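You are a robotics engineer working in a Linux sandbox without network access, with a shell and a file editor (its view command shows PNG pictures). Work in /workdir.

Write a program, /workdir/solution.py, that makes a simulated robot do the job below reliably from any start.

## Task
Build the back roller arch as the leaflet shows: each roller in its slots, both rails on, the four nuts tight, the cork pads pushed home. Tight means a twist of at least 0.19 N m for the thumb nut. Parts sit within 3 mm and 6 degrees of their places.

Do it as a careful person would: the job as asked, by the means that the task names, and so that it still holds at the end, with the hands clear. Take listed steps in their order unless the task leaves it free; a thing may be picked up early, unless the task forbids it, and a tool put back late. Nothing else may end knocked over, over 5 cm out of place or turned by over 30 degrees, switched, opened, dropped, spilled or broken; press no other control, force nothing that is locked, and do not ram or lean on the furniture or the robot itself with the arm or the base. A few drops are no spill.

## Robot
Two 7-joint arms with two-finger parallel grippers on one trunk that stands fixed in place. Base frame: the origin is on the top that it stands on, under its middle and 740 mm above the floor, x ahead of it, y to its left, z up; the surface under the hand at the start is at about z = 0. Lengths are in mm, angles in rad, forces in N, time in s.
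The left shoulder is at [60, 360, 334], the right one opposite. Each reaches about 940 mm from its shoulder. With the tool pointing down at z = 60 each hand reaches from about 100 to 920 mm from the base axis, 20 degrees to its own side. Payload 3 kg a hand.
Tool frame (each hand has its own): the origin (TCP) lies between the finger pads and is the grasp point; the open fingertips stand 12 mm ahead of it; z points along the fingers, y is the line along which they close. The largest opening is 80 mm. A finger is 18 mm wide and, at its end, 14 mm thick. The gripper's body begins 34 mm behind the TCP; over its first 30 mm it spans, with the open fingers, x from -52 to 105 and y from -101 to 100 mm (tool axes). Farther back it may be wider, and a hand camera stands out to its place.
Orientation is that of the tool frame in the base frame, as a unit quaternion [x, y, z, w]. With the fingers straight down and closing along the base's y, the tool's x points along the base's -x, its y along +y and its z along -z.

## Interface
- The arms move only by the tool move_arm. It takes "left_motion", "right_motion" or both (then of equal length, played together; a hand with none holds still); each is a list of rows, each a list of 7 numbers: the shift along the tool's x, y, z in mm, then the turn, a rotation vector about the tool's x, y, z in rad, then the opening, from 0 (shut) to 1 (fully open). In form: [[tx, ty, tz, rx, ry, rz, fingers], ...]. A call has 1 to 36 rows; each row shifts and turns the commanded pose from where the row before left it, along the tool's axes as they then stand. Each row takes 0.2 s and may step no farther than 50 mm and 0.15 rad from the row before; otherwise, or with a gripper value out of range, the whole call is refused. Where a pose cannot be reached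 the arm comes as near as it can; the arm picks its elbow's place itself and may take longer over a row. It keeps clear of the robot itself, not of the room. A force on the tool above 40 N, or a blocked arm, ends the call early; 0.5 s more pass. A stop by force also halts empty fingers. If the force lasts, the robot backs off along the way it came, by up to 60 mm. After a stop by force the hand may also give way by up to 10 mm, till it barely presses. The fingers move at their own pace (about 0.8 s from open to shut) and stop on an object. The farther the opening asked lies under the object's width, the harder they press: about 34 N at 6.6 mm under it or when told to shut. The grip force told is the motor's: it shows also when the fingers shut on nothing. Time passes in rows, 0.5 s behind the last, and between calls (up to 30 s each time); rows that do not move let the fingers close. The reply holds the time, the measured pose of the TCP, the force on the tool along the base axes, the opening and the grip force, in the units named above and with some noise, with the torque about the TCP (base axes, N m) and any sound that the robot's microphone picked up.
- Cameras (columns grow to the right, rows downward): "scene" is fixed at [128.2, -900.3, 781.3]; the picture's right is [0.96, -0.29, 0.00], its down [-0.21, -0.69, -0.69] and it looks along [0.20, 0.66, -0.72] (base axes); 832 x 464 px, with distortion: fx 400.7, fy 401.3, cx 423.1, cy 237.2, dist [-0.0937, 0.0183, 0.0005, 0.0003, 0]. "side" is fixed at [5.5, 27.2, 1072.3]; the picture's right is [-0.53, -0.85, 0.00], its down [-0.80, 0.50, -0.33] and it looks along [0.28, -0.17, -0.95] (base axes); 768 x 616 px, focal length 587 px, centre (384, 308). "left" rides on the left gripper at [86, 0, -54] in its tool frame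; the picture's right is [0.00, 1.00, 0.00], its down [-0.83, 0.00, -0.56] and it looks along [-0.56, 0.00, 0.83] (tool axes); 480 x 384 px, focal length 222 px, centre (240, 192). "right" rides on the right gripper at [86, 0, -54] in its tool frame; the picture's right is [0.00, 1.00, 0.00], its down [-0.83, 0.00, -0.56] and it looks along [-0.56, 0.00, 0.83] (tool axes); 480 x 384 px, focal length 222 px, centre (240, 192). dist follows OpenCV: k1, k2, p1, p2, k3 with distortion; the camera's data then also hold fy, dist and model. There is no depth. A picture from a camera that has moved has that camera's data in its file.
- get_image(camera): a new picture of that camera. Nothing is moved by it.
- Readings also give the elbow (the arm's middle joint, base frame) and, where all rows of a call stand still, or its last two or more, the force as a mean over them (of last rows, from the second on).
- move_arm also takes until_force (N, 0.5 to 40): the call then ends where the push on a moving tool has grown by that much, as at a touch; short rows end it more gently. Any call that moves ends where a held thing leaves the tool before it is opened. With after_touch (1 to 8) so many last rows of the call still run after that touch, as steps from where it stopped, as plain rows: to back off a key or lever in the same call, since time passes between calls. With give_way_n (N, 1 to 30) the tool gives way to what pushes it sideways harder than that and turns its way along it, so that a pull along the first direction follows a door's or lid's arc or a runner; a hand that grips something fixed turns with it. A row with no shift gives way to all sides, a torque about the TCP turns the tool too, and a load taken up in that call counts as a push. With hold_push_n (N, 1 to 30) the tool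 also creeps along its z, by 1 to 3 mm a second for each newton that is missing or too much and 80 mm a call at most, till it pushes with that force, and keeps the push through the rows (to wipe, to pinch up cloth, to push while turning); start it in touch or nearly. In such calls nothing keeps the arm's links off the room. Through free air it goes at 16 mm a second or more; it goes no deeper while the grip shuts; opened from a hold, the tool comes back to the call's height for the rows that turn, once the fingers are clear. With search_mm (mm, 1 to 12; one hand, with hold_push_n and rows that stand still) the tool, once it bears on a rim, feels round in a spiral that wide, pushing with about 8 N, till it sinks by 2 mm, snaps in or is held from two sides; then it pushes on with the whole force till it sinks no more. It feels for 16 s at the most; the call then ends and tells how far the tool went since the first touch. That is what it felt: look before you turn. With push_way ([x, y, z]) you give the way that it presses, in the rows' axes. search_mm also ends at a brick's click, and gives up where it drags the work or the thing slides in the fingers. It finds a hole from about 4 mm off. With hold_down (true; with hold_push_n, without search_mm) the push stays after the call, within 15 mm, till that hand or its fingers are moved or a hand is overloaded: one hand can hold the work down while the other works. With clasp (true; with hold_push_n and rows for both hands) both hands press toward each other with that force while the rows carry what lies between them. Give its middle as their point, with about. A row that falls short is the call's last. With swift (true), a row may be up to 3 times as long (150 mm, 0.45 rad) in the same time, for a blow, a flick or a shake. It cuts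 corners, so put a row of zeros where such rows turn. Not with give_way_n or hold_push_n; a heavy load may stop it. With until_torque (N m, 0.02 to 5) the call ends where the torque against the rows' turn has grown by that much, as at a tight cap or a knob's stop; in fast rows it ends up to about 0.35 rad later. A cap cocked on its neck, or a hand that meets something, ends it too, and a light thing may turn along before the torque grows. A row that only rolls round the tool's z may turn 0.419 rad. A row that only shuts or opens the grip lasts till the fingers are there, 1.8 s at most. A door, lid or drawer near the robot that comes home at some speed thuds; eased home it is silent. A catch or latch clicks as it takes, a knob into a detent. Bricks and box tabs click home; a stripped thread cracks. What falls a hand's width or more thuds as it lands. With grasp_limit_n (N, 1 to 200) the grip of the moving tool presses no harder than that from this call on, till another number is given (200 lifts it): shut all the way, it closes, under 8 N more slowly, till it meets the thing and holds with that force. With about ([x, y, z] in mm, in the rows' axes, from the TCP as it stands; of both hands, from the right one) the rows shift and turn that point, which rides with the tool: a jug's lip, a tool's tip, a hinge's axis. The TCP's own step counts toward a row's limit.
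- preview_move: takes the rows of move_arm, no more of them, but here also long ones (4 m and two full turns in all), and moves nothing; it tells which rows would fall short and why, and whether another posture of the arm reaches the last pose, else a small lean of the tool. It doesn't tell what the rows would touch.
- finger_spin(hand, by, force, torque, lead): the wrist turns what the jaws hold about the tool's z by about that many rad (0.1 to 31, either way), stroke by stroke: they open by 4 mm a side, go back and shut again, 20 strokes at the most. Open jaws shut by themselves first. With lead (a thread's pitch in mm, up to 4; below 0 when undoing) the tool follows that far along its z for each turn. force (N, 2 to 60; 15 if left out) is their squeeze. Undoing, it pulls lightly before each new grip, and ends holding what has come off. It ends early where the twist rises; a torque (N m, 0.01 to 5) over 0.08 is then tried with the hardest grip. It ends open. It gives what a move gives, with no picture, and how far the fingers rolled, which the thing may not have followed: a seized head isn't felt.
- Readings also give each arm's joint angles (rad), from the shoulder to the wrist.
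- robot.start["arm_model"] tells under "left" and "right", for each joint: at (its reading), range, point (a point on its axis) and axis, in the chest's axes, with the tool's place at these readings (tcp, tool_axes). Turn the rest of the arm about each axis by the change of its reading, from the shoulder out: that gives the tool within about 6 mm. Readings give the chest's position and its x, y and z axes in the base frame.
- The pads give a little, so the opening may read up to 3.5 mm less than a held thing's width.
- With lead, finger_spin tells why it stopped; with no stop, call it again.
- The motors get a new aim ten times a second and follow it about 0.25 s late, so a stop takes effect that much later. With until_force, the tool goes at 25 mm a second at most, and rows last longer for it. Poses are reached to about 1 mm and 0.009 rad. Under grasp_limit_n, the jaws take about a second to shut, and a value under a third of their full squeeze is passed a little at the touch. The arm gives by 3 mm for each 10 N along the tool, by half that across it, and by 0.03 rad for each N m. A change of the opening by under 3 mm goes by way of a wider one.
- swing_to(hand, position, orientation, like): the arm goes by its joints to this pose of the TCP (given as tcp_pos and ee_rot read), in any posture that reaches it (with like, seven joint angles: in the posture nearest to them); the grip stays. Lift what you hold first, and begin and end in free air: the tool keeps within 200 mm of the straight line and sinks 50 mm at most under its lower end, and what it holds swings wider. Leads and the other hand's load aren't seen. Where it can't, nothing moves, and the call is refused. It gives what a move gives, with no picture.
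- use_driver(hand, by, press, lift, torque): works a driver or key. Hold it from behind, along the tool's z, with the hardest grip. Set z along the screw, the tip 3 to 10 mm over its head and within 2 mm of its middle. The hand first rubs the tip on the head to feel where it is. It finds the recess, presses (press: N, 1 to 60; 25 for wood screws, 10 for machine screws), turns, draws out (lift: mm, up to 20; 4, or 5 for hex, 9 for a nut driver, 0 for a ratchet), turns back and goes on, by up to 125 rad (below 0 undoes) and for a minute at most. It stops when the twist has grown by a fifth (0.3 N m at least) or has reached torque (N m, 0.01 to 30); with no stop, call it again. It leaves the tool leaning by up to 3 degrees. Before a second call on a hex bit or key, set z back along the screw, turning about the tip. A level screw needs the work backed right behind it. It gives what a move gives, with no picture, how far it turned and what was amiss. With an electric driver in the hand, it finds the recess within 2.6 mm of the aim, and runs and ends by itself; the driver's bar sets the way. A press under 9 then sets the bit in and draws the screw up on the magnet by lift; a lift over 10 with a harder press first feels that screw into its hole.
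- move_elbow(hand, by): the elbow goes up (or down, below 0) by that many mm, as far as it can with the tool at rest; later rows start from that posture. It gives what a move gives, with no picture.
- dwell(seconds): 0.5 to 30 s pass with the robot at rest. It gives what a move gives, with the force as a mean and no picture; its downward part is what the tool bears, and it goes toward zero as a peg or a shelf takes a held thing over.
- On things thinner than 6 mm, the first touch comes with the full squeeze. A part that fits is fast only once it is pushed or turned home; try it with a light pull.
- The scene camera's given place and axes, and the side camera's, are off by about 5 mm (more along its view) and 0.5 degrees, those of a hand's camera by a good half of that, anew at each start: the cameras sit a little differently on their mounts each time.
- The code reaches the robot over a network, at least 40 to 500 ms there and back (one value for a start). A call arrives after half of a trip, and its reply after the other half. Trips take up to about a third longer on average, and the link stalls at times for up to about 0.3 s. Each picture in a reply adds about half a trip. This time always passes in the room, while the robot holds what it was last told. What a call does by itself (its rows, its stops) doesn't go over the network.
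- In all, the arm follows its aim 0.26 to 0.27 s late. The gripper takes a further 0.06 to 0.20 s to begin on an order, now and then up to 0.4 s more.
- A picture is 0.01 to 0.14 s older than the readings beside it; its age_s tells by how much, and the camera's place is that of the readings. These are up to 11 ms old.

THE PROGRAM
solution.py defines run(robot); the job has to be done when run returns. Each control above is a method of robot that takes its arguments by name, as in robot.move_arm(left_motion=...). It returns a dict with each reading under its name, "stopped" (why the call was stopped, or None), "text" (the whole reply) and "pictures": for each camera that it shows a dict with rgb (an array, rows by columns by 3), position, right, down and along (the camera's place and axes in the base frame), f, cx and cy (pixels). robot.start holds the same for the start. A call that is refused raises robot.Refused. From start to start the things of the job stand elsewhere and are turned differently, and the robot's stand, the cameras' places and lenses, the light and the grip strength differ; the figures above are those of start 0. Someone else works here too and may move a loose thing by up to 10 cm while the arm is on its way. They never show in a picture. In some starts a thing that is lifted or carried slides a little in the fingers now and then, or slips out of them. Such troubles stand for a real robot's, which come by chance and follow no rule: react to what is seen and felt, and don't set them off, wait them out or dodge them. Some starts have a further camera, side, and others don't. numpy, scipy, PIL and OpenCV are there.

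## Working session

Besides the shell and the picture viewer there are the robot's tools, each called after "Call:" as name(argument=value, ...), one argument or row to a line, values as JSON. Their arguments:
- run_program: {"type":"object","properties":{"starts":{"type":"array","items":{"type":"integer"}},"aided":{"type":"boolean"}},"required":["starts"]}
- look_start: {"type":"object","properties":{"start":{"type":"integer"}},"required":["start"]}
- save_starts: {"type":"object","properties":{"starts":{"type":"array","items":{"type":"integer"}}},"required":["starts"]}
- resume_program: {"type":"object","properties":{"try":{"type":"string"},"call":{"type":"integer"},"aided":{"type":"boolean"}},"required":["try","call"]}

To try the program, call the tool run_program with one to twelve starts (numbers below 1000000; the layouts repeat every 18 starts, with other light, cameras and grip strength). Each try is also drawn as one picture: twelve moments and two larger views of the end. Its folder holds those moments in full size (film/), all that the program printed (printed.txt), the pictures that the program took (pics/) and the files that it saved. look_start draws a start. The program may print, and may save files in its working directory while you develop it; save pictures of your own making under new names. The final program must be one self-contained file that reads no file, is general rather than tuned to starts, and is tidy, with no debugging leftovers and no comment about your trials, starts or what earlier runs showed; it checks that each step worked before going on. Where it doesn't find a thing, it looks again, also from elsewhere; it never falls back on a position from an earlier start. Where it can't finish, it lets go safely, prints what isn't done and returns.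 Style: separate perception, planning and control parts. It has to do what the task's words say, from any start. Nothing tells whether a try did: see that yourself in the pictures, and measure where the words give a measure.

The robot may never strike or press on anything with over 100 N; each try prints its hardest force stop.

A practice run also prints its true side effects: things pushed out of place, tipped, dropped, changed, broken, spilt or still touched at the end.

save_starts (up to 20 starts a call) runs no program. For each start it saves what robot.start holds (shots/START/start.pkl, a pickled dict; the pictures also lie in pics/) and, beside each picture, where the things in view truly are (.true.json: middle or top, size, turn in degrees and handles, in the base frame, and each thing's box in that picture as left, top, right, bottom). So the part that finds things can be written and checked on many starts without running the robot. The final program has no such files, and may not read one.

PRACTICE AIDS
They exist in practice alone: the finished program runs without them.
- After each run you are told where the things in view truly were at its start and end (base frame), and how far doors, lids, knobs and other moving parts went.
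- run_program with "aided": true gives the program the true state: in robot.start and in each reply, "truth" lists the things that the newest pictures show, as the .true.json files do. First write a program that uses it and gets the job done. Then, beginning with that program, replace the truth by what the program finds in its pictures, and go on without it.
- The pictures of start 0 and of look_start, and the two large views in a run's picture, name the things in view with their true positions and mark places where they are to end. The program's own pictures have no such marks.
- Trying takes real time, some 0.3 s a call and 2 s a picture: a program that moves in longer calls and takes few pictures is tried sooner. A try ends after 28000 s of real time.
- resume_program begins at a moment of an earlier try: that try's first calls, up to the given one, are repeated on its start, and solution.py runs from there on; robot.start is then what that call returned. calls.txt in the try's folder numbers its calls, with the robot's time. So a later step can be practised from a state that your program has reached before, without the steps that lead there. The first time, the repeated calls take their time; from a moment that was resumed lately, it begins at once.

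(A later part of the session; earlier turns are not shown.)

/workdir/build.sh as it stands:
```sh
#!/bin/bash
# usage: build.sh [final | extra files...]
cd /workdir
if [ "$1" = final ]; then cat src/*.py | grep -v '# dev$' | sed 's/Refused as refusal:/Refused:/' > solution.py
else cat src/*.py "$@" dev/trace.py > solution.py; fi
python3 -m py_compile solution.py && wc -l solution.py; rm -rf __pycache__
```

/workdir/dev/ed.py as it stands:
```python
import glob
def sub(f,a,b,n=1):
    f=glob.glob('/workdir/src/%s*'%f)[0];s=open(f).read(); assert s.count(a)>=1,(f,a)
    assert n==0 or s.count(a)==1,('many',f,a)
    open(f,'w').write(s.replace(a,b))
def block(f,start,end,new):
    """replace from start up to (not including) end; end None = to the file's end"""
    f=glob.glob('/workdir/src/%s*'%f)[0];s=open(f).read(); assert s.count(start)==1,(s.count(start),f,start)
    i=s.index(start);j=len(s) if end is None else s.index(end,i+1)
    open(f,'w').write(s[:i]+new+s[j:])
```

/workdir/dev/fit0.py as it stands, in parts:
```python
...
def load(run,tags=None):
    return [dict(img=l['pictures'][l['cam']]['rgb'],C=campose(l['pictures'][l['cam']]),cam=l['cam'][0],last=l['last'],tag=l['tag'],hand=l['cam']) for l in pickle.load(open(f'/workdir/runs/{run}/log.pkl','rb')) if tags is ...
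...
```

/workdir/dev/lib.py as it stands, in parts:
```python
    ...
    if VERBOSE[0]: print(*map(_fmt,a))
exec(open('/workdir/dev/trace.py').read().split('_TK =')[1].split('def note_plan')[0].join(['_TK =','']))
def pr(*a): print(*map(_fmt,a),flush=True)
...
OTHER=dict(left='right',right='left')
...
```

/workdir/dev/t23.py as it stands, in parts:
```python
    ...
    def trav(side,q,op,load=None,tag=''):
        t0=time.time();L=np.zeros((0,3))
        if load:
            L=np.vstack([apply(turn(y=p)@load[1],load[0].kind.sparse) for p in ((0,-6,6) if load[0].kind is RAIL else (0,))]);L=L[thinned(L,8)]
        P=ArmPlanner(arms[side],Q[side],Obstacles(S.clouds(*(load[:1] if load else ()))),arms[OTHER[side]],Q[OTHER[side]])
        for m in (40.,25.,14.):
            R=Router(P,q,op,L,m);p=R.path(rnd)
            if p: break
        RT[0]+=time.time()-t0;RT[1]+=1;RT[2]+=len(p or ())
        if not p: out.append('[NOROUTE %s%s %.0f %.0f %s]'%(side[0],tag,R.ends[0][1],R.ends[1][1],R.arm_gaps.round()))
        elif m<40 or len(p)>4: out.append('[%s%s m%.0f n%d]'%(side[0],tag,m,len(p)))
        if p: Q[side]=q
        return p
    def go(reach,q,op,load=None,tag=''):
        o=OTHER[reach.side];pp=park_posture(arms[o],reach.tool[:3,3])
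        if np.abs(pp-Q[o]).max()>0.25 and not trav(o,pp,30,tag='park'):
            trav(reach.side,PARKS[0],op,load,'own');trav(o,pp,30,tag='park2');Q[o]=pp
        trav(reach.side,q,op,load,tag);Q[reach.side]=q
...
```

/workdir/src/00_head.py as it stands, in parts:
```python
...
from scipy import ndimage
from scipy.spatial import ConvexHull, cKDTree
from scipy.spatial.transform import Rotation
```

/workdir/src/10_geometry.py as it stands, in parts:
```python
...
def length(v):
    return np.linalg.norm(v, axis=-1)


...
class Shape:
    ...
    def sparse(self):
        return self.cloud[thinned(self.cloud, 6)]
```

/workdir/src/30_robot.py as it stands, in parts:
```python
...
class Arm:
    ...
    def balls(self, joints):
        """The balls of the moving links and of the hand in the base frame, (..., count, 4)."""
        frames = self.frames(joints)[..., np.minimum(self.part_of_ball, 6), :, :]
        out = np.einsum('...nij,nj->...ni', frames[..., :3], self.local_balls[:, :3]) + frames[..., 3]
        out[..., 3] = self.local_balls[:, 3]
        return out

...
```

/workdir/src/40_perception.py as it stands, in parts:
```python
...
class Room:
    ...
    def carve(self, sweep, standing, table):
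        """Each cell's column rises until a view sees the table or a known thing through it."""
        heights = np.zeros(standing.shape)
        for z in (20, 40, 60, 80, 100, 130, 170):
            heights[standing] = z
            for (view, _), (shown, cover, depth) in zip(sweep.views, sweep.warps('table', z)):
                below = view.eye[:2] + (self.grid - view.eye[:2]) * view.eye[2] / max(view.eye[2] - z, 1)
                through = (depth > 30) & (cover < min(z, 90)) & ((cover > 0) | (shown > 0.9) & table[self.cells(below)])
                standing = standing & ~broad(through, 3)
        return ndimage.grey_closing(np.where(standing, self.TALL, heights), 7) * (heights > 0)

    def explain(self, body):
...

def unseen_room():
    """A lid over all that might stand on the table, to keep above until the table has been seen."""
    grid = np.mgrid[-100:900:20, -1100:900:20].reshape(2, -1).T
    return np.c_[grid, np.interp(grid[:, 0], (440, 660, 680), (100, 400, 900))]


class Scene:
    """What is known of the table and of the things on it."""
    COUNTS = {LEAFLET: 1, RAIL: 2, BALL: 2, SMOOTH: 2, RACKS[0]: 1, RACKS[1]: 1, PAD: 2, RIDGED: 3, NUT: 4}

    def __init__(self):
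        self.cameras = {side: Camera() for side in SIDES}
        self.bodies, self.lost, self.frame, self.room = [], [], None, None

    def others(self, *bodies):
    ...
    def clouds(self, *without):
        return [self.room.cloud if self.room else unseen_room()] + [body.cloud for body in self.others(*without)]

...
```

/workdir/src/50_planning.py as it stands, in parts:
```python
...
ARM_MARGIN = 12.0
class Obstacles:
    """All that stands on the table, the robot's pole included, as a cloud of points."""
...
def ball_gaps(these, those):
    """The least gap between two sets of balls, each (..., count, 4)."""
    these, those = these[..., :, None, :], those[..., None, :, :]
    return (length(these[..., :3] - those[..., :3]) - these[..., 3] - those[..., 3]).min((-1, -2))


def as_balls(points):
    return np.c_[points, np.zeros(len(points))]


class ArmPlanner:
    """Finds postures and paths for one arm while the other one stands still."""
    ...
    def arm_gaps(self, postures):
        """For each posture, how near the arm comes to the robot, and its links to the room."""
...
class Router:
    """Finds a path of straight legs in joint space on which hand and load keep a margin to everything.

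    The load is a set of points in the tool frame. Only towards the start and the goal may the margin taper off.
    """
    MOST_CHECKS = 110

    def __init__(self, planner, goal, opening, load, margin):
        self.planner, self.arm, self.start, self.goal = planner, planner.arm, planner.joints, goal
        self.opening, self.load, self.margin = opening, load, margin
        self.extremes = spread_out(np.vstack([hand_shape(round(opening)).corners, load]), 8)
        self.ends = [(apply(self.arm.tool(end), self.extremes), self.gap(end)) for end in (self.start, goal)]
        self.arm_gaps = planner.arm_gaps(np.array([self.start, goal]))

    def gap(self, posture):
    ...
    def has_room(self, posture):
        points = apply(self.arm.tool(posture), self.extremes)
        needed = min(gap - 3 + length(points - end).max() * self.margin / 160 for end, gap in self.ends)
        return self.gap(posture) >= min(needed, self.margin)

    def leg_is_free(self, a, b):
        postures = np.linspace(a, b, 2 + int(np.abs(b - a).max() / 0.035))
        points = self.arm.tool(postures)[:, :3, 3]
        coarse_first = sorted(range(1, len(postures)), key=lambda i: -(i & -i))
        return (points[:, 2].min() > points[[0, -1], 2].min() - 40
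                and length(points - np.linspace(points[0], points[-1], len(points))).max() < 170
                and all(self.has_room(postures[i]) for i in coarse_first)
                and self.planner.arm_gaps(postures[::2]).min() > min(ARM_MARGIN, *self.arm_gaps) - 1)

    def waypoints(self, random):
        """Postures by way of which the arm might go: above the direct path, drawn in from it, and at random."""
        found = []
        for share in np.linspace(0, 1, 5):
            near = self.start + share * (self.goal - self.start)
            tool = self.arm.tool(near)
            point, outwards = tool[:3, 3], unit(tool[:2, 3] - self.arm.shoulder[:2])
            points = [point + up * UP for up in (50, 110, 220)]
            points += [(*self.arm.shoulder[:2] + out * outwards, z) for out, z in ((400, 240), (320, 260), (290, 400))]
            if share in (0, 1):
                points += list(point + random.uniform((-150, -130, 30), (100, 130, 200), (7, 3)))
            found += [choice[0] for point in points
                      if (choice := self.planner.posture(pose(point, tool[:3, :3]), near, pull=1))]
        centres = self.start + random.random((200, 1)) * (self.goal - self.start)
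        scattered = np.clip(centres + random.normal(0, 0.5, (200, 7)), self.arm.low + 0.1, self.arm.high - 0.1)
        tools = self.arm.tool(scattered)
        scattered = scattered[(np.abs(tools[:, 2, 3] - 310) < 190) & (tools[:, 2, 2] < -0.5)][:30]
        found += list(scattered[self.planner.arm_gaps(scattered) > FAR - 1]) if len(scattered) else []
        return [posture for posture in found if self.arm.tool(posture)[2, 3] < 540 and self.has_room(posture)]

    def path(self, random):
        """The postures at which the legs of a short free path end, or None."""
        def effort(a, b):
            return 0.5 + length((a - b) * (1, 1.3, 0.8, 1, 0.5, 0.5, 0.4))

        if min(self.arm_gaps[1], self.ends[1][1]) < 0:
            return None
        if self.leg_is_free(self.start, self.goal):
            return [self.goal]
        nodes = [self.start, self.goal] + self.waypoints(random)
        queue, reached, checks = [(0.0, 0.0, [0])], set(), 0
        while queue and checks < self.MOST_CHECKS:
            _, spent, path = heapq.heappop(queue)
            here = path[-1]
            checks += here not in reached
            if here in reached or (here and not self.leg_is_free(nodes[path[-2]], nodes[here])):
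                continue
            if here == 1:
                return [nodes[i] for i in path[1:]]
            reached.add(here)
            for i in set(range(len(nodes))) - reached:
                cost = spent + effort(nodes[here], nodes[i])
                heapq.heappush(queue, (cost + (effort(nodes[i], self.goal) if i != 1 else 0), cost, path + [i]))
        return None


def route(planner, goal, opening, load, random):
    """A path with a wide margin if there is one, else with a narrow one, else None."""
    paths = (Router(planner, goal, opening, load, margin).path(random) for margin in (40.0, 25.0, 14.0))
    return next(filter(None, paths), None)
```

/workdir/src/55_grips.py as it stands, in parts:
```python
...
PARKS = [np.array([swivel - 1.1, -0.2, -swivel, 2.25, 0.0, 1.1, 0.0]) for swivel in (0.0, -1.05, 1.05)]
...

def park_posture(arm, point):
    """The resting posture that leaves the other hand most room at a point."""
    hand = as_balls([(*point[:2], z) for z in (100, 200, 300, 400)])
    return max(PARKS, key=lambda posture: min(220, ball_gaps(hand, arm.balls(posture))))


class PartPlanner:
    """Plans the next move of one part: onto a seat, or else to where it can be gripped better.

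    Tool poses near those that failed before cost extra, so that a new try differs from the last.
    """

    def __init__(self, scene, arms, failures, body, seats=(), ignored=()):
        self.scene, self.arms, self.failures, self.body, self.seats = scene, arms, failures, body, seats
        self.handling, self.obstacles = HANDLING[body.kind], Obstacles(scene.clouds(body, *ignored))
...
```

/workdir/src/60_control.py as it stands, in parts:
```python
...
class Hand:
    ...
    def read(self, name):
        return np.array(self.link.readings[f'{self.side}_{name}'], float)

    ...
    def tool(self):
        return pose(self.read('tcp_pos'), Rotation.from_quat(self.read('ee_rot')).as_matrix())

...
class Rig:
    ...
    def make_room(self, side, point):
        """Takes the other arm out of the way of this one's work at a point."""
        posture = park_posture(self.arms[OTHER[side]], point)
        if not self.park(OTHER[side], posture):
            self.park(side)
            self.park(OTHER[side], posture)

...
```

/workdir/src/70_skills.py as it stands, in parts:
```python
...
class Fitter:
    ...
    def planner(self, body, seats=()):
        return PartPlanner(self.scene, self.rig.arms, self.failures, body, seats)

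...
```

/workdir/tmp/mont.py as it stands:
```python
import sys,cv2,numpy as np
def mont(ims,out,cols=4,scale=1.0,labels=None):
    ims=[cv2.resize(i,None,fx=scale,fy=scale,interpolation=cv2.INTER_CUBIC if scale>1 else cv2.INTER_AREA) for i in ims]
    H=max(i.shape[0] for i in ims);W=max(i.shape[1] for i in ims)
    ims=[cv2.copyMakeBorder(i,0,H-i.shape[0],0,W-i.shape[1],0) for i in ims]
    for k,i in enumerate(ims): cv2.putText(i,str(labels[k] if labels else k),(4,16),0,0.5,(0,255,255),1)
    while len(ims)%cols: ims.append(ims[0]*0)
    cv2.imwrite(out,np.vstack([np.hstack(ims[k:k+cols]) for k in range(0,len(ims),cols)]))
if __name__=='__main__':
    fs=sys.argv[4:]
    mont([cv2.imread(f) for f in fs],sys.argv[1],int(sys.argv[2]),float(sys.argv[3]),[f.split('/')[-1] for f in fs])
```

View /workdir/tmp/m.png

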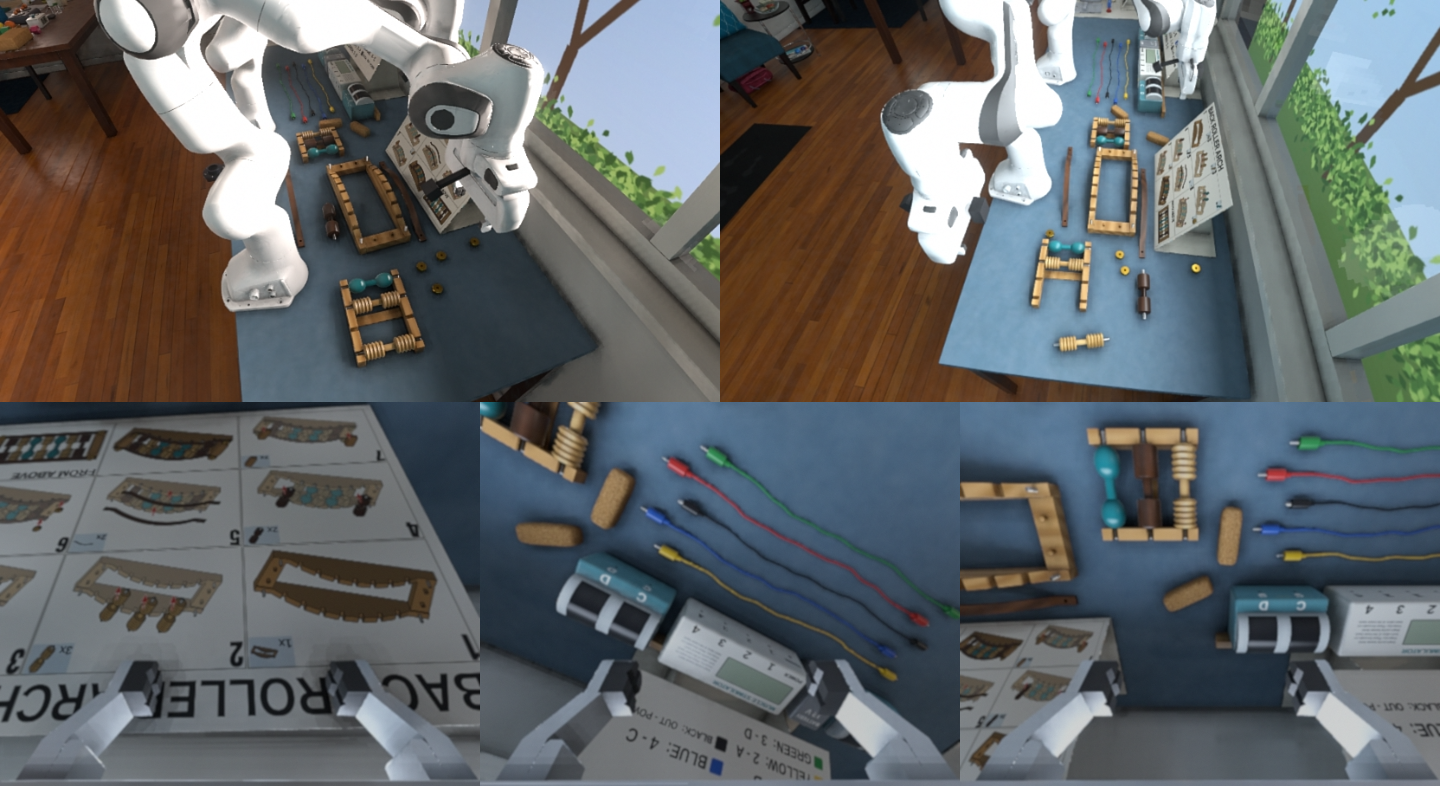

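```bash
cd /workdir && cat > tmp/e5.py <<'E'
import sys; sys.path.insert(0,'/workdir/dev')
from ed import *
sub('40','''        return ndimage.grey_closing(np.where(standing, self.TALL, heights), 7) * (heights > 0)
''','''        heights[standing] = np.clip(lid(self.grid[standing, 0]), 200, self.TALL)
        return ndimage.grey_closing(heights, 7) * (heights > 0)
''')
block('40','def unseen_room():','class Scene:','''def lid(x):
    """How high anything is taken to stand at most, so far ahead of the robot."""
    return np.interp(x, (440, 660, 680), (100, 400, 900))


def unseen_room():
    """The lid as a cloud of points, to keep above until the table has been seen."""
    grid = np.mgrid[-100:900:20, -1100:900:20].reshape(2, -1).T
    return np.c_[grid, lid(grid[:, 0])]


''')
block('55','def park_posture(','class PartPlanner','''def park_posture(arm, point, now=PARKS[0]):
    """The nearest of the resting postures that leave the other hand most room at a point."""
    hand = as_balls([(*point[:2], z) for z in (100, 200, 300, 400)])
    return max(PARKS, key=lambda posture: (min(170, ball_gaps(hand, arm.balls(posture))), -length(posture - now)))


''')
sub('60','park_posture(self.arms[OTHER[side]], point)','park_posture(self.arms[OTHER[side]], point, self.hands[OTHER[side]].joints)')
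E
python3 tmp/e5.py; cd dev; sed -i 's/pp=park_posture(arms\[o\],reach.tool\[:3,3\])/pp=park_posture(arms[o],reach.tool[:3,3],Q[o])/' t23.py
python3 - <<'E'
from lib import *
import __main__
for i in range(18):
    B,room,arms=pickle.load(open(f'/workdir/tmp/scene{i}.pkl','rb'));h=room.heights;x=room.grid[...,0]
    m=(h>=700)&~np.all(h>=700,axis=1,keepdims=True);h[m]=np.clip(lid(x[m]),200,700);vars(room).pop('cloud',None)
    pickle.dump((B,room,arms),open(f'/workdir/tmp/scene{i}.pkl','wb'))
E
(python3 t23.py 0 6 10 > /tmp/a.txt 2>&1 & python3 t23.py 3 11 5; wait; cat /tmp/a.txt)
```

```text
3 |rid r1 r2 r11 |bal l3 l13 |smo l4 r9 [lpark m25 n2] |rai l6 [lpick m25 n2] l12 |thu r1 [lpark m25 n2] r2 r2 asr13 [rput m25 n4] l5 |cor l2 l3 28s routes 10s 38 78
11 |rid r1 [lpark m25 n3] r2 l2 |bal r4 r4 |smo r4 r4 |rai shr180(24s) r6 [rput m25 n3] shr80 l6 [lpick m14 n2] [NOROUTE rpark 14 14 [32.  2.]] [NOROUTE lown 14 14 [14. 32.]] [NOROUTE rpark2 14 14 [32.  2.]] |thu r2 [lpark m25 n2] r2 asr11 l2 [NOROUTE lpick 14 14 [32. 24.]] asr20 [lpark m25 n2] r12 |cor r2 r9 [rpick m25 n3] 82s routes 26s 46 87
5 |rid r0 r3 r7 |bal l5 [NOROUTE lpick 14 14 [32. 22.]] shr40 [lpark m25 n2] r3 |smo r4 r6 |rai l6 asr24 [lpark m25 n2] asr24 shr220 [NOROUTE r 14 14 [32. 32.]] r6 [rpick m25 n3] |thu r1 r1 [rput m25 n2] r2 [rput m25 n2] asr8 l2 [lpick m25 n2] |cor l2 asl13 l3 60s routes 13s 46 91
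0 |rid r0 r2 r5 |bal l4 r6 |smo r4 shl40 [NOROUTE l 14 14 [32. 32.]] l7 |rai l6 shr120 l8 [lpick m25 n2] |thu r1 [lpark m25 n2] r2 r2 asr7 [NOROUTE rput 10 14 [26. 32.]] l2 [rpark m25 n3] [lpick m25 n2] |cor l4 r6 32s routes 12s 45 89
6 |rid r1 [lpark m25 n2] l1 r5 [lpark m25 n3] |bal l6 [lpick m25 n3] r7 [lpark m25 n2] |smo r4 r6 |rai l10 [lpick m14 n2] shr100 r7 |thu r1 r2 r2 asr31(44s) [NOROUTE rpick 14 14 [32. 32.]] r16 |cor r3 r5 77s routes 14s 42 81
10 |rid r0 [lpark m25 n2] r1 r4 |bal r5 shl40 [l m25 n2] l3 |smo r4 [NOROUTE lpark 14 14 [32. 32.]] [lpark2 m25 n2] [rput m25 n3] l5 |rai l10 [NOROUTE rpark 14 14 [32. 30.]] [lown m25 n2] [lpick m25 n2] shl80 l8 |thu r1 r2 asr10 [rpick m25 n3] [NOROUTE rput 13 14 [32. 32.]] r2 asr22(21s) [NOROUTE rput 14 14 [29. 32.]] l2 [rpark m25 n2] |cor asl11 l2 shl80 l3 67s routes 20s 50 94
```

```bash
cd /workdir && cat > tmp/e6.py <<'E'
import sys; sys.path.insert(0,'/workdir/dev')
from ed import *
sub('50','    MOST_CHECKS = 110\n','    MOST_TRIES = 700\n')
sub('00','from scipy.spatial import','from scipy.sparse.csgraph import dijkstra\nfrom scipy.spatial import')
block('50','    def leg_is_free(','    def waypoints(','''    def leg_is_free(self, a, b, step=0.035):
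        postures = np.linspace(a, b, 3 + int(np.abs(b - a).max() / step))
        points = self.arm.tool(postures)[:, :3, 3]
        coarse_first = sorted(range(1, len(postures) - 1), key=lambda i: -(i & -i))
        return (points[:, 2].min() > points[[0, -1], 2].min() - 40
                and length(points - np.linspace(points[0], points[-1], len(points))).max() < 170
                and all(self.has_room(postures[i]) for i in coarse_first)
                and self.planner.arm_gaps(postures[1::2]).min() > min(ARM_MARGIN, *self.arm_gaps) - 1)

''')
block('50','    def path(self, random):','def route(','''    def path(self, random):
        """The postures at which the legs of a short free path end, or None."""
        if min(self.arm_gaps[1], self.ends[1][1]) < 0:
            return None
        if self.leg_is_free(self.start, self.goal):
            return [self.goal]
        nodes = [self.start, self.goal] + self.waypoints(random)
        efforts = 0.5 + length((np.array(nodes)[:, None] - nodes) * (1, 1.3, 0.8, 1, 0.5, 0.5, 0.4))

        @lru_cache(maxsize=None)
        def is_free(a, b, step):
            return self.leg_is_free(nodes[a], nodes[b], step)

        for _ in range(self.MOST_TRIES):
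            towards_goal, path = dijkstra(efforts, indices=1, return_predecessors=True)[1], [0]
            while path[-1] > -1:
                path.append(towards_goal[path[-1]])
            legs = list(zip(path, path[1:-1]))
            blocked = next(((a, b) for step in (0.25, 0.035) for a, b in legs if not is_free(a, b, step)), None)
            if not blocked:
                return [nodes[b] for _, b in legs] or None
            efforts[blocked] = efforts[blocked[::-1]] = np.inf
        return None


''')
E
python3 tmp/e6.py; cd dev; python3 - <<'E'
s=open('t23.py').read()
s=s.replace("        elif m<40","        if not p: pickle.dump((arms,side,dict(Q),q,op,L,S.clouds(*(load[:1] if load else ()))),open(f'/workdir/tmp/nr_{i}_{len(out)}_{side[0]}{tag}.pkl','wb'))\n        elif m<40")
open('t23.py','w').write(s)
E
(python3 t23.py 0 6 10 > /tmp/a.txt 2>&1 & python3 t23.py 3 11 5; wait; cat /tmp/a.txt)
cat > t24.py <<'E'
from lib import *
for f in sorted(glob.glob('/workdir/tmp/nr_*.pkl')):
    arms,side,Q,q,op,L,C=pickle.load(open(f,'rb'))
    P=ArmPlanner(arms[side],Q[side],Obstacles(C),arms[OTHER[side]],Q[OTHER[side]]);R=Router(P,q,op,L,14.)
    t0=time.time();ok=[R.path(np.random.default_rng(k)) for k in range(3)];dt=time.time()-t0
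    W=R.waypoints(np.random.default_rng(0))
    pr(f[16:-4],[len(p or ()) for p in ok],dt,R.arm.tool(R.start),R.arm.tool(q),len(W),sum(R.leg_is_free(R.start,w) for w in W),sum(R.leg_is_free(w,R.goal) for w in W));print('    ',R.start,q)
E
python3 t24.py
```

```text
3 |rid r1 r2 r11 |bal l3 l13 |smo l4 r9 |rai l6 l12 |thu r1 r2 r2 asr13 l5 |cor l2 l3 29s routes 9s 38 78
11 |rid r1 r2 l2 |bal r4 r4 |smo r4 r4 |rai shr180(29s) r6 shr80 l6 [NOROUTE rpark 14 14 [32.  2.]] |thu r2 r2 asr11 l2 asr20 r12 |cor r2 r9 80s routes 17s 46 98
5 |rid r0 r3 r7 |bal l5 shr40 r3 |smo r4 r6 |rai l6 asr24 asr24 shr220 r6 |thu r1 r1 r2 asr8 l2 |cor l2 asl13 l3 62s routes 11s 46 96
0 |rid r0 r2 r5 |bal l4 r6 |smo r4 shl40 l7 |rai l6 shr120 l8 |thu r1 r2 r2 asr7 l2 |cor l4 r6 32s routes 10s 45 94
6 |rid r1 l1 r5 |bal l6 r7 |smo r4 r6 |rai l10 shr100 r7 |thu r1 r2 r2 asr31(47s) r16 |cor r3 r5 81s routes 12s 42 87
10 |rid r0 r1 r4 |bal r5 shl40 l3 |smo r4 l5 |rai l10 [NOROUTE rpark 14 14 [32. 30.]] shl80 l8 |thu r1 r2 asr10 [rput m25 n4] r2 asr22(24s) l2 |cor asl11 l2 shl80 l3 71s routes 19s 48 106
10_14_rpark [0 0 0] 5.64 <287.6 -785.1 301.0|-61.5 6.1 10.0> <269.8 -794.2 301.0|-64.6 6.1 -10.0> 49 31 17
     [-0.05 -0.2  -1.05  2.25  0.    1.1   0.  ] [-2.15 -0.2   1.05  2.25  0.    1.1   0.  ]
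11_16_rpark [0 0 0] 5.14 <269.8 -794.2 301.0|-64.6 6.1 -10.0> <287.6 -785.1 301.0|-61.5 6.1 10.0> 43 17 24
     [-2.15 -0.2   1.05  2.25  0.    1.1   0.  ] [-0.05 -0.2  -1.05  2.25  0.    1.1   0.  ]
```

```bash
cd /workdir && ./build.sh && wc -l src/* solution.py && cat src/00_head.py src/10_geometry.py src/20_parts.py
```

```text
2279 solution.py
    26 src/00_head.py
   182 src/10_geometry.py
   148 src/20_parts.py
   116 src/30_robot.py
   535 src/40_perception.py
   216 src/50_planning.py
   331 src/55_grips.py
   233 src/60_control.py
   298 src/70_skills.py
   138 src/80_job.py
  2279 solution.py
  4502 total
"""Builds the back roller arch as its leaflet shows: rollers, rails, thumb nuts, cork pads.

The parts of this file, each using only those before it:
  Geometry    poses and shapes
  Models      the things of the job and the robot's own body
  Perception  finds and measures the things in the hand cameras' pictures
  Planning    chooses grips, postures, paths and viewpoints
  Control     drives the arms and the grippers
  The job     runs the steps in order and checks each of them

Lengths are in mm. Angles are in degrees, except for joint angles and rotation vectors.
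"""
import heapq
import itertools
from collections import namedtuple
from contextlib import suppress
from functools import cached_property, lru_cache
from typing import NamedTuple

import cv2
import numpy as np
from scipy import ndimage
from scipy.sparse.csgraph import dijkstra
from scipy.spatial import ConvexHull, cKDTree
from scipy.spatial.transform import Rotation


# ======================================================================================
# Geometry
# ======================================================================================

def unit(v):
    v = np.asarray(v, float)
    return v / np.maximum(np.linalg.norm(v, axis=-1, keepdims=True), 1e-12)


def length(v):
    return np.linalg.norm(v, axis=-1)


def dot(a, b):
    return np.sum(a * b, axis=-1)


def pose(position=(0, 0, 0), rotation=np.eye(3)):
    out = np.eye(4)
    out[:3, 3], out[:3, :3] = position, rotation
    return out


def shift(x=0.0, y=0.0, z=0.0):
    return pose((x, y, z))


def turn(x=0.0, y=0.0, z=0.0):
    return pose(rotation=Rotation.from_rotvec((x, y, z), degrees=True).as_matrix())


def inverse(place):
    return pose(-place[:3, :3].T @ place[:3, 3], place[:3, :3].T)


def apply(place, points):
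    return np.asarray(points, float) @ place[:3, :3].T + place[:3, 3]


def rotation_between(a, b):
    """The rotation vector, in the axes of pose a, that turns it into pose b."""
    return Rotation.from_matrix(a[:3, :3].T @ b[:3, :3]).as_rotvec()


def difference(a, b):
    """The distance and the angle between two poses."""
    return length(b[:3, 3] - a[:3, 3]), np.degrees(length(rotation_between(a, b)))


def between(a, b, share):
    rotation = Rotation.from_rotvec(share * rotation_between(a, b)).as_matrix()
    return pose(a[:3, 3] + share * (b[:3, 3] - a[:3, 3]), a[:3, :3] @ rotation)


def heading(place):
    return np.degrees(np.arctan2(place[1, 0], place[0, 0]))


def angle(u, v):
    return np.degrees(np.arccos(np.clip(dot(unit(u), unit(v)), -1, 1)))


def thinned(points, spacing):
    """Indices of the first point in each cell of a grid."""
    cells = np.floor(points / spacing).astype(np.int64) + 2 ** 15
    return np.sort(np.unique(cells @ (2 ** 16) ** np.arange(points.shape[1]), return_index=True)[1])


def spread_out(points, count):
    """So many of the points, as far from each other as can be."""
    chosen, distances = [0], np.full(len(points), np.inf)
    while len(chosen) < min(count, len(points)):
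        distances = np.minimum(distances, length(points - points[chosen[-1]]))
        chosen.append(np.argmax(distances))
    return points[chosen]


def box(xs, ys, zs):
    return np.array(list(itertools.product(xs, ys, zs)), float)


def prism(outline, ys):
    """An outline in x and z, drawn out along y."""
    return np.array([(x, y, z) for x, z in outline for y in ys], float)


def lathe(profile, sides=24):
    """A profile of (z, radius), turned about the z axis."""
    angles = np.arange(sides) * 2 * np.pi / sides
    return np.array([(r * np.cos(a), r * np.sin(a), z) for z, r in profile for a in angles])


def mirrored(pieces, axis):
    return pieces + [piece * np.where(np.arange(3) == axis, -1, 1) for piece in pieces]


UP = np.array([0.0, 0.0, 1.0])
DOWN = turn(y=180)
FAR = 30.0
GLOBE = lathe([(np.cos(a), np.sin(a)) for a in np.linspace(0.2, np.pi - 0.2, 7)], 12) * 1.05
Edges = namedtuple('Edges', 'points tangents normals_a normals_b')
Skin = namedtuple('Skin', 'points normals')


class Shape:
    """A rigid shape: the union of convex pieces, each given by its corners."""

    def __init__(self, pieces, spacing=3.0):
        self.pieces, self.spacing = pieces, spacing
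        self.hulls = [ConvexHull(piece) for piece in pieces]
        self.planes = [np.unique(hull.equations.round(7), axis=0) for hull in self.hulls]
        self.corners = np.vstack(pieces)
        self.centres = np.array([(piece.min(0) + piece.max(0)) / 2 for piece in pieces])
        self.radii = np.array([length(p - c).max() for p, c in zip(pieces, self.centres)])

    def gaps(self, points):
        """How far at least each point lies outside the shape; negative inside."""
        return np.min([(planes[:, :3] @ points.T + planes[:, 3:]).max(0) for planes in self.planes], axis=0)

    def hides(self, points, eye, grown=-0.1):
        """Which points the shape hides from the eye."""
        hidden = np.zeros(len(points), bool)
        rays = eye - points
        offsets = eye - self.centres
        along = np.clip(unit(rays) @ offsets.T, 0, length(rays)[:, None])
        near = dot(offsets, offsets) + along * (along - 2 * unit(rays) @ offsets.T) < (self.radii + grown) ** 2
        for piece in np.flatnonzero(near.any(0)):
            planes, some = self.planes[piece], np.flatnonzero(near[:, piece] & ~hidden)
            heights = points[some] @ planes[:, :3].T + planes[:, 3] - grown
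            slopes = rays[some] @ planes[:, :3].T + 1e-9
            crossings = -heights / slopes
            hidden[some] = (np.where(slopes < 0, crossings, 0).max(1, initial=0)
                            < np.where(slopes > 0, crossings, 1).min(1, initial=1))
        return hidden

    def _exposed(self, points, normals):
        """Which surface points aren't buried in another piece."""
        return self.gaps(points + 0.005 * normals) > 0

    @cached_property
    def edges(self):
        """Points along all edges, with the normals of the two faces that meet there."""
        rows = []
        for hull in self.hulls:
            normals = hull.equations[:, :3]
            for face, corner in zip(*np.nonzero(hull.neighbors > np.arange(len(normals))[:, None])):
                other = hull.neighbors[face, corner]
                if normals[face] @ normals[other] < 0.99999:
                    a, b = hull.points[np.delete(hull.simplices[face], corner)]
                    count, tangent = max(1, round(length(b - a) / self.spacing)), unit(b - a)
                    rows += [(a + (b - a) * (i + 0.5) / count, tangent, normals[face], normals[other])
                             for i in range(count)]
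        points, tangents, normals_a, normals_b = np.array(rows).transpose(1, 0, 2)
        keep = np.all([self._exposed(points - 0.03 * unit(np.cross(np.cross(own, other), own)), own)
                       for own, other in ((normals_a, normals_b), (normals_b, normals_a))], axis=0)
        return Edges(points[keep], tangents[keep], normals_a[keep], normals_b[keep])

    @cached_property
    def skin(self):
        """Evenly spread points of the surface, with their normals."""
        random, points, normals = np.random.default_rng(0), [], []
        for hull in self.hulls:
            corners = hull.points[hull.simplices]
            areas = length(np.cross(corners[:, 1] - corners[:, 0], corners[:, 2] - corners[:, 0]))
            faces = random.choice(len(areas), int(2 * areas.sum() / self.spacing ** 2) + 1, p=areas / areas.sum())
            points.append(np.einsum('nc,ncx->nx', random.dirichlet(np.ones(3), len(faces)), corners[faces]))
            normals.append(hull.equations[faces, :3])
        points, normals = np.vstack(points), np.vstack(normals)
        keep = np.flatnonzero(self._exposed(points, normals))
        keep = keep[thinned(points[keep], self.spacing)]
        return Skin(points[keep], normals[keep])

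    @cached_property
    def cloud(self):
        """Points that stand for the shape as an obstacle."""
        return np.vstack([self.edges.points[thinned(self.edges.points, 2)], self.skin.points])

    @cached_property
    def sparse(self):
        return self.cloud[thinned(self.cloud, 6)]


# ======================================================================================
# Models: the things of the job
# ======================================================================================

Rest = namedtuple('Rest', 'pose span')


class Kind(Shape):
    """One sort of thing, with x along its length.

    Its rests are the ways in which it can lie, each with the span of headings that need to be told apart.
    """

    def __init__(self, name, colour, pieces, rests=(Rest(np.eye(4), 180),), spin_axis=None, spacing=3.0):
        super().__init__(pieces, spacing)
        self.name, self.colour, self.rests, self.spin_axis = name, colour, rests, spin_axis
        self.middle = (self.corners.min(0) + self.corners.max(0)) / 2
        self.radius = length(self.corners - self.middle).max()


class Body:
    """A thing where it is believed to be. Once it is built in, its seat is its pose on the frame."""

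    def __init__(self, kind, place):
        self.kind, self.pose, self.seat = kind, place, None

    @property
    def middle(self):
        return apply(self.pose, self.kind.middle)

    @property
    def cloud(self):
        return apply(self.pose, self.kind.cloud)

    def gaps(self, points):
        return self.kind.gaps(apply(inverse(self.pose), points))

    def hides(self, points, eye, grown=-0.1):
        local = inverse(self.pose)
        return self.kind.hides(apply(local, points), apply(local, eye), grown)


SLOT_PITCH, ARCH_END, PLATE_END_TOP, BAR_TOP, STUD_TOP = 40, 145, 30, 26, 50
STUD_X, STUD_Y, PEG_X, RAIL_THICKNESS, NUT_HEIGHT = 166, 66, 167, 7, 15


def arch(x):
    """How high the arch rises over its flat ends."""
    return 45 * max(0.0, 1 - (x / ARCH_END) ** 2)


def frame_pieces():
    def top(x):
        return PLATE_END_TOP - 0.3 + arch(x)

    plate, foot, slot = (57, 75), 2.3, 4.4
    quarter = [box((ARCH_END, 185), plate, (foot, top(185))),
               lathe([(29, 3), (STUD_TOP - 1.5, 3), (STUD_TOP, 2)], 16) + (STUD_X, STUD_Y, 0),
               lathe([(25, 3.5), (36, 3.5), (37, 2.5)], 16) + (PEG_X, 26, 0)]
    for a, b in ((k * SLOT_PITCH + slot, (k + 1) * SLOT_PITCH - slot) for k in range(4)):
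        outline = [(a, foot), (a, top(a) - 3), (a + 1.7, top(a + 1.7))]
        if b < ARCH_END:
            outline += [((a + b) / 2, top((a + b) / 2)), (b - 1.7, top(b - 1.7)), (b, top(b) - 3), (b, foot)]
        else:
            outline += [(ARCH_END, top(ARCH_END)), (ARCH_END, foot)]
        quarter.append(prism(outline, plate))
    slots = [box((x - slot, x + slot), plate, (foot, top(x) - 10.7)) for x in SLOT_PITCH * np.arange(-3, 4)]
    bar = box((148, 184.6), (-57, 57), (4.3, BAR_TOP))
    return mirrored(mirrored(quarter, 0) + slots, 1) + mirrored([bar], 0)


def rail_pieces():
    xs = np.linspace(0, ARCH_END, 11)
    half = [prism([(x, arch(x) + z) for x in pair for z in (0, RAIL_THICKNESS)], (-9, 9))
            for pair in zip(xs, xs[1:])]
    end = box((ARCH_END, 185), (-9, 9), (0, RAIL_THICKNESS))
    return mirrored(half + [end, hole(RAIL_THICKNESS) + (STUD_X, 0, 0)], 0)


def hole(z):
    """A disc that barely stands out of a face and so gives the rim of a screw hole as an edge."""
    return lathe([(z - 1, 3.3), (z + 0.05, 3.3)], 16)


def roller_pieces(drum_profiles):
    profiles = drum_profiles + [[(50, 4), (73, 4), (74, 3)], [(-1, 7), (20, 7)]]
    return mirrored([lathe(profile)[:, [2, 0, 1]] for profile in profiles], 0)


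def pad_pieces():
    angles = np.linspace(0, np.pi, 13)
    across, high = np.sign(np.cos(angles)) * np.abs(np.cos(angles)) ** 0.6, np.abs(np.sin(angles)) ** 0.6
    corners = []
    for x, half_width, top in ((29, 17.1, 28.3), (40, 15.5, 27.7), (44, 12.8, 25.2), (45.8, 10.4, 21)):
        section = list(zip(half_width * across, 14.4 + (top - 14.4) * high)) + [(half_width, 0), (-half_width, 0)]
        corners += [(side * x, y, z) for y, z in section for side in (1, -1)]
    return [np.array(corners)]


def rack_pieces(slots):
    middles = (np.arange(slots) - (slots - 1) / 2) * 56
    cuts = [middles[0] - 20, *(middles[:, None] + (-5.5, 5.5)).ravel(), middles[-1] + 20]
    bar = [box(cuts[i:i + 2], (57, 75), (0, 20 if i % 2 else 30)) for i in range(len(cuts) - 1)]
    return mirrored(bar, 1) + [box((-10, 10), (-57, 57), (0, 5))]


def roller_kind(name, colour, drum_profiles):
    return Kind(name, colour, roller_pieces(drum_profiles), (Rest(shift(z=18), 180),), spin_axis=0)


FRAME = Kind('frame', 'wood', frame_pieces())
RIDGED = roller_kind('ridged roller', 'wood', [[(x - 4.21, 14.8), (x - 0.7, 18), (x + 0.7, 18), (x + 4.21, 14.8)]
                                               for x in 35 + 8.42 * np.arange(-2, 3)])
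BALL = roller_kind('ball roller', 'teal', [[(35 + 22.9 * np.cos(a), 18.1 * np.sin(a))
                                            for a in np.linspace(0.2, np.pi - 0.2, 14)]])
SMOOTH = roller_kind('smooth roller', 'walnut', [[(14, 16), (16, 18.1), (54, 18.1), (56, 16)]])
ROLLERS = (RIDGED, BALL, SMOOTH)
RAIL = Kind('rail', 'walnut', rail_pieces(), (Rest(np.eye(4), 180), Rest(shift(y=26, z=9) @ turn(x=90), 360)))
NUT = Kind('thumb nut', 'brass', [lathe([(5.5, 12.9), (13.5, 12.9), (NUT_HEIGHT, 12)], 32),
                                  lathe([(0, 7), (6, 7)], 16), hole(NUT_HEIGHT)],
           (Rest(np.eye(4), 1), Rest(shift(z=NUT_HEIGHT) @ turn(x=180), 1)), spin_axis=2)
PAD = Kind('cork pad', 'wood', pad_pieces(), (Rest(np.eye(4), 180), Rest(shift(y=14, z=17) @ turn(x=90), 360)))
RACKS = (Kind('long rack', 'wood', rack_pieces(4)), Kind('short rack', 'wood', rack_pieces(3)))
LEAFLET = Kind('leaflet', 'paper', [apply(shift(z=5) @ turn(y=30), box((0, 2), (-210, 210), (0, 294)))],
               (Rest(np.eye(4), 120),), spacing=5.0)


AXLE_HEIGHTS = {0: 68.0, 40: 64.6, 80: 54.3, 120: 37.2}


def roller_seats(*xs):
    return [shift(x, 0, AXLE_HEIGHTS[abs(x)]) @ turn(z=90) for x in xs]


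# The leaflet's steps in their order: the kind of part, and its poses on the frame.
STEPS = {RIDGED: roller_seats(0, -80, 80), BALL: roller_seats(-40, 40), SMOOTH: roller_seats(-120, 120),
         RAIL: [shift(0, y, PLATE_END_TOP) for y in (-STUD_Y, STUD_Y)],
         NUT: [shift(x, y, PLATE_END_TOP + RAIL_THICKNESS) for x in (-STUD_X, STUD_X) for y in (-STUD_Y, STUD_Y)],
         PAD: [shift(x, 0, BAR_TOP) @ turn(z=90) for x in (-PEG_X, PEG_X)]}


def level(kind, place):
    """The same pose of a thing; a roller's is spun so that its z points up."""
    if kind not in ROLLERS:
        return place
    across = unit(np.cross(UP, place[:3, 0]))
    return pose(place[:3, 3], np.column_stack([place[:3, 0], across, np.cross(place[:3, 0], across)]))
```

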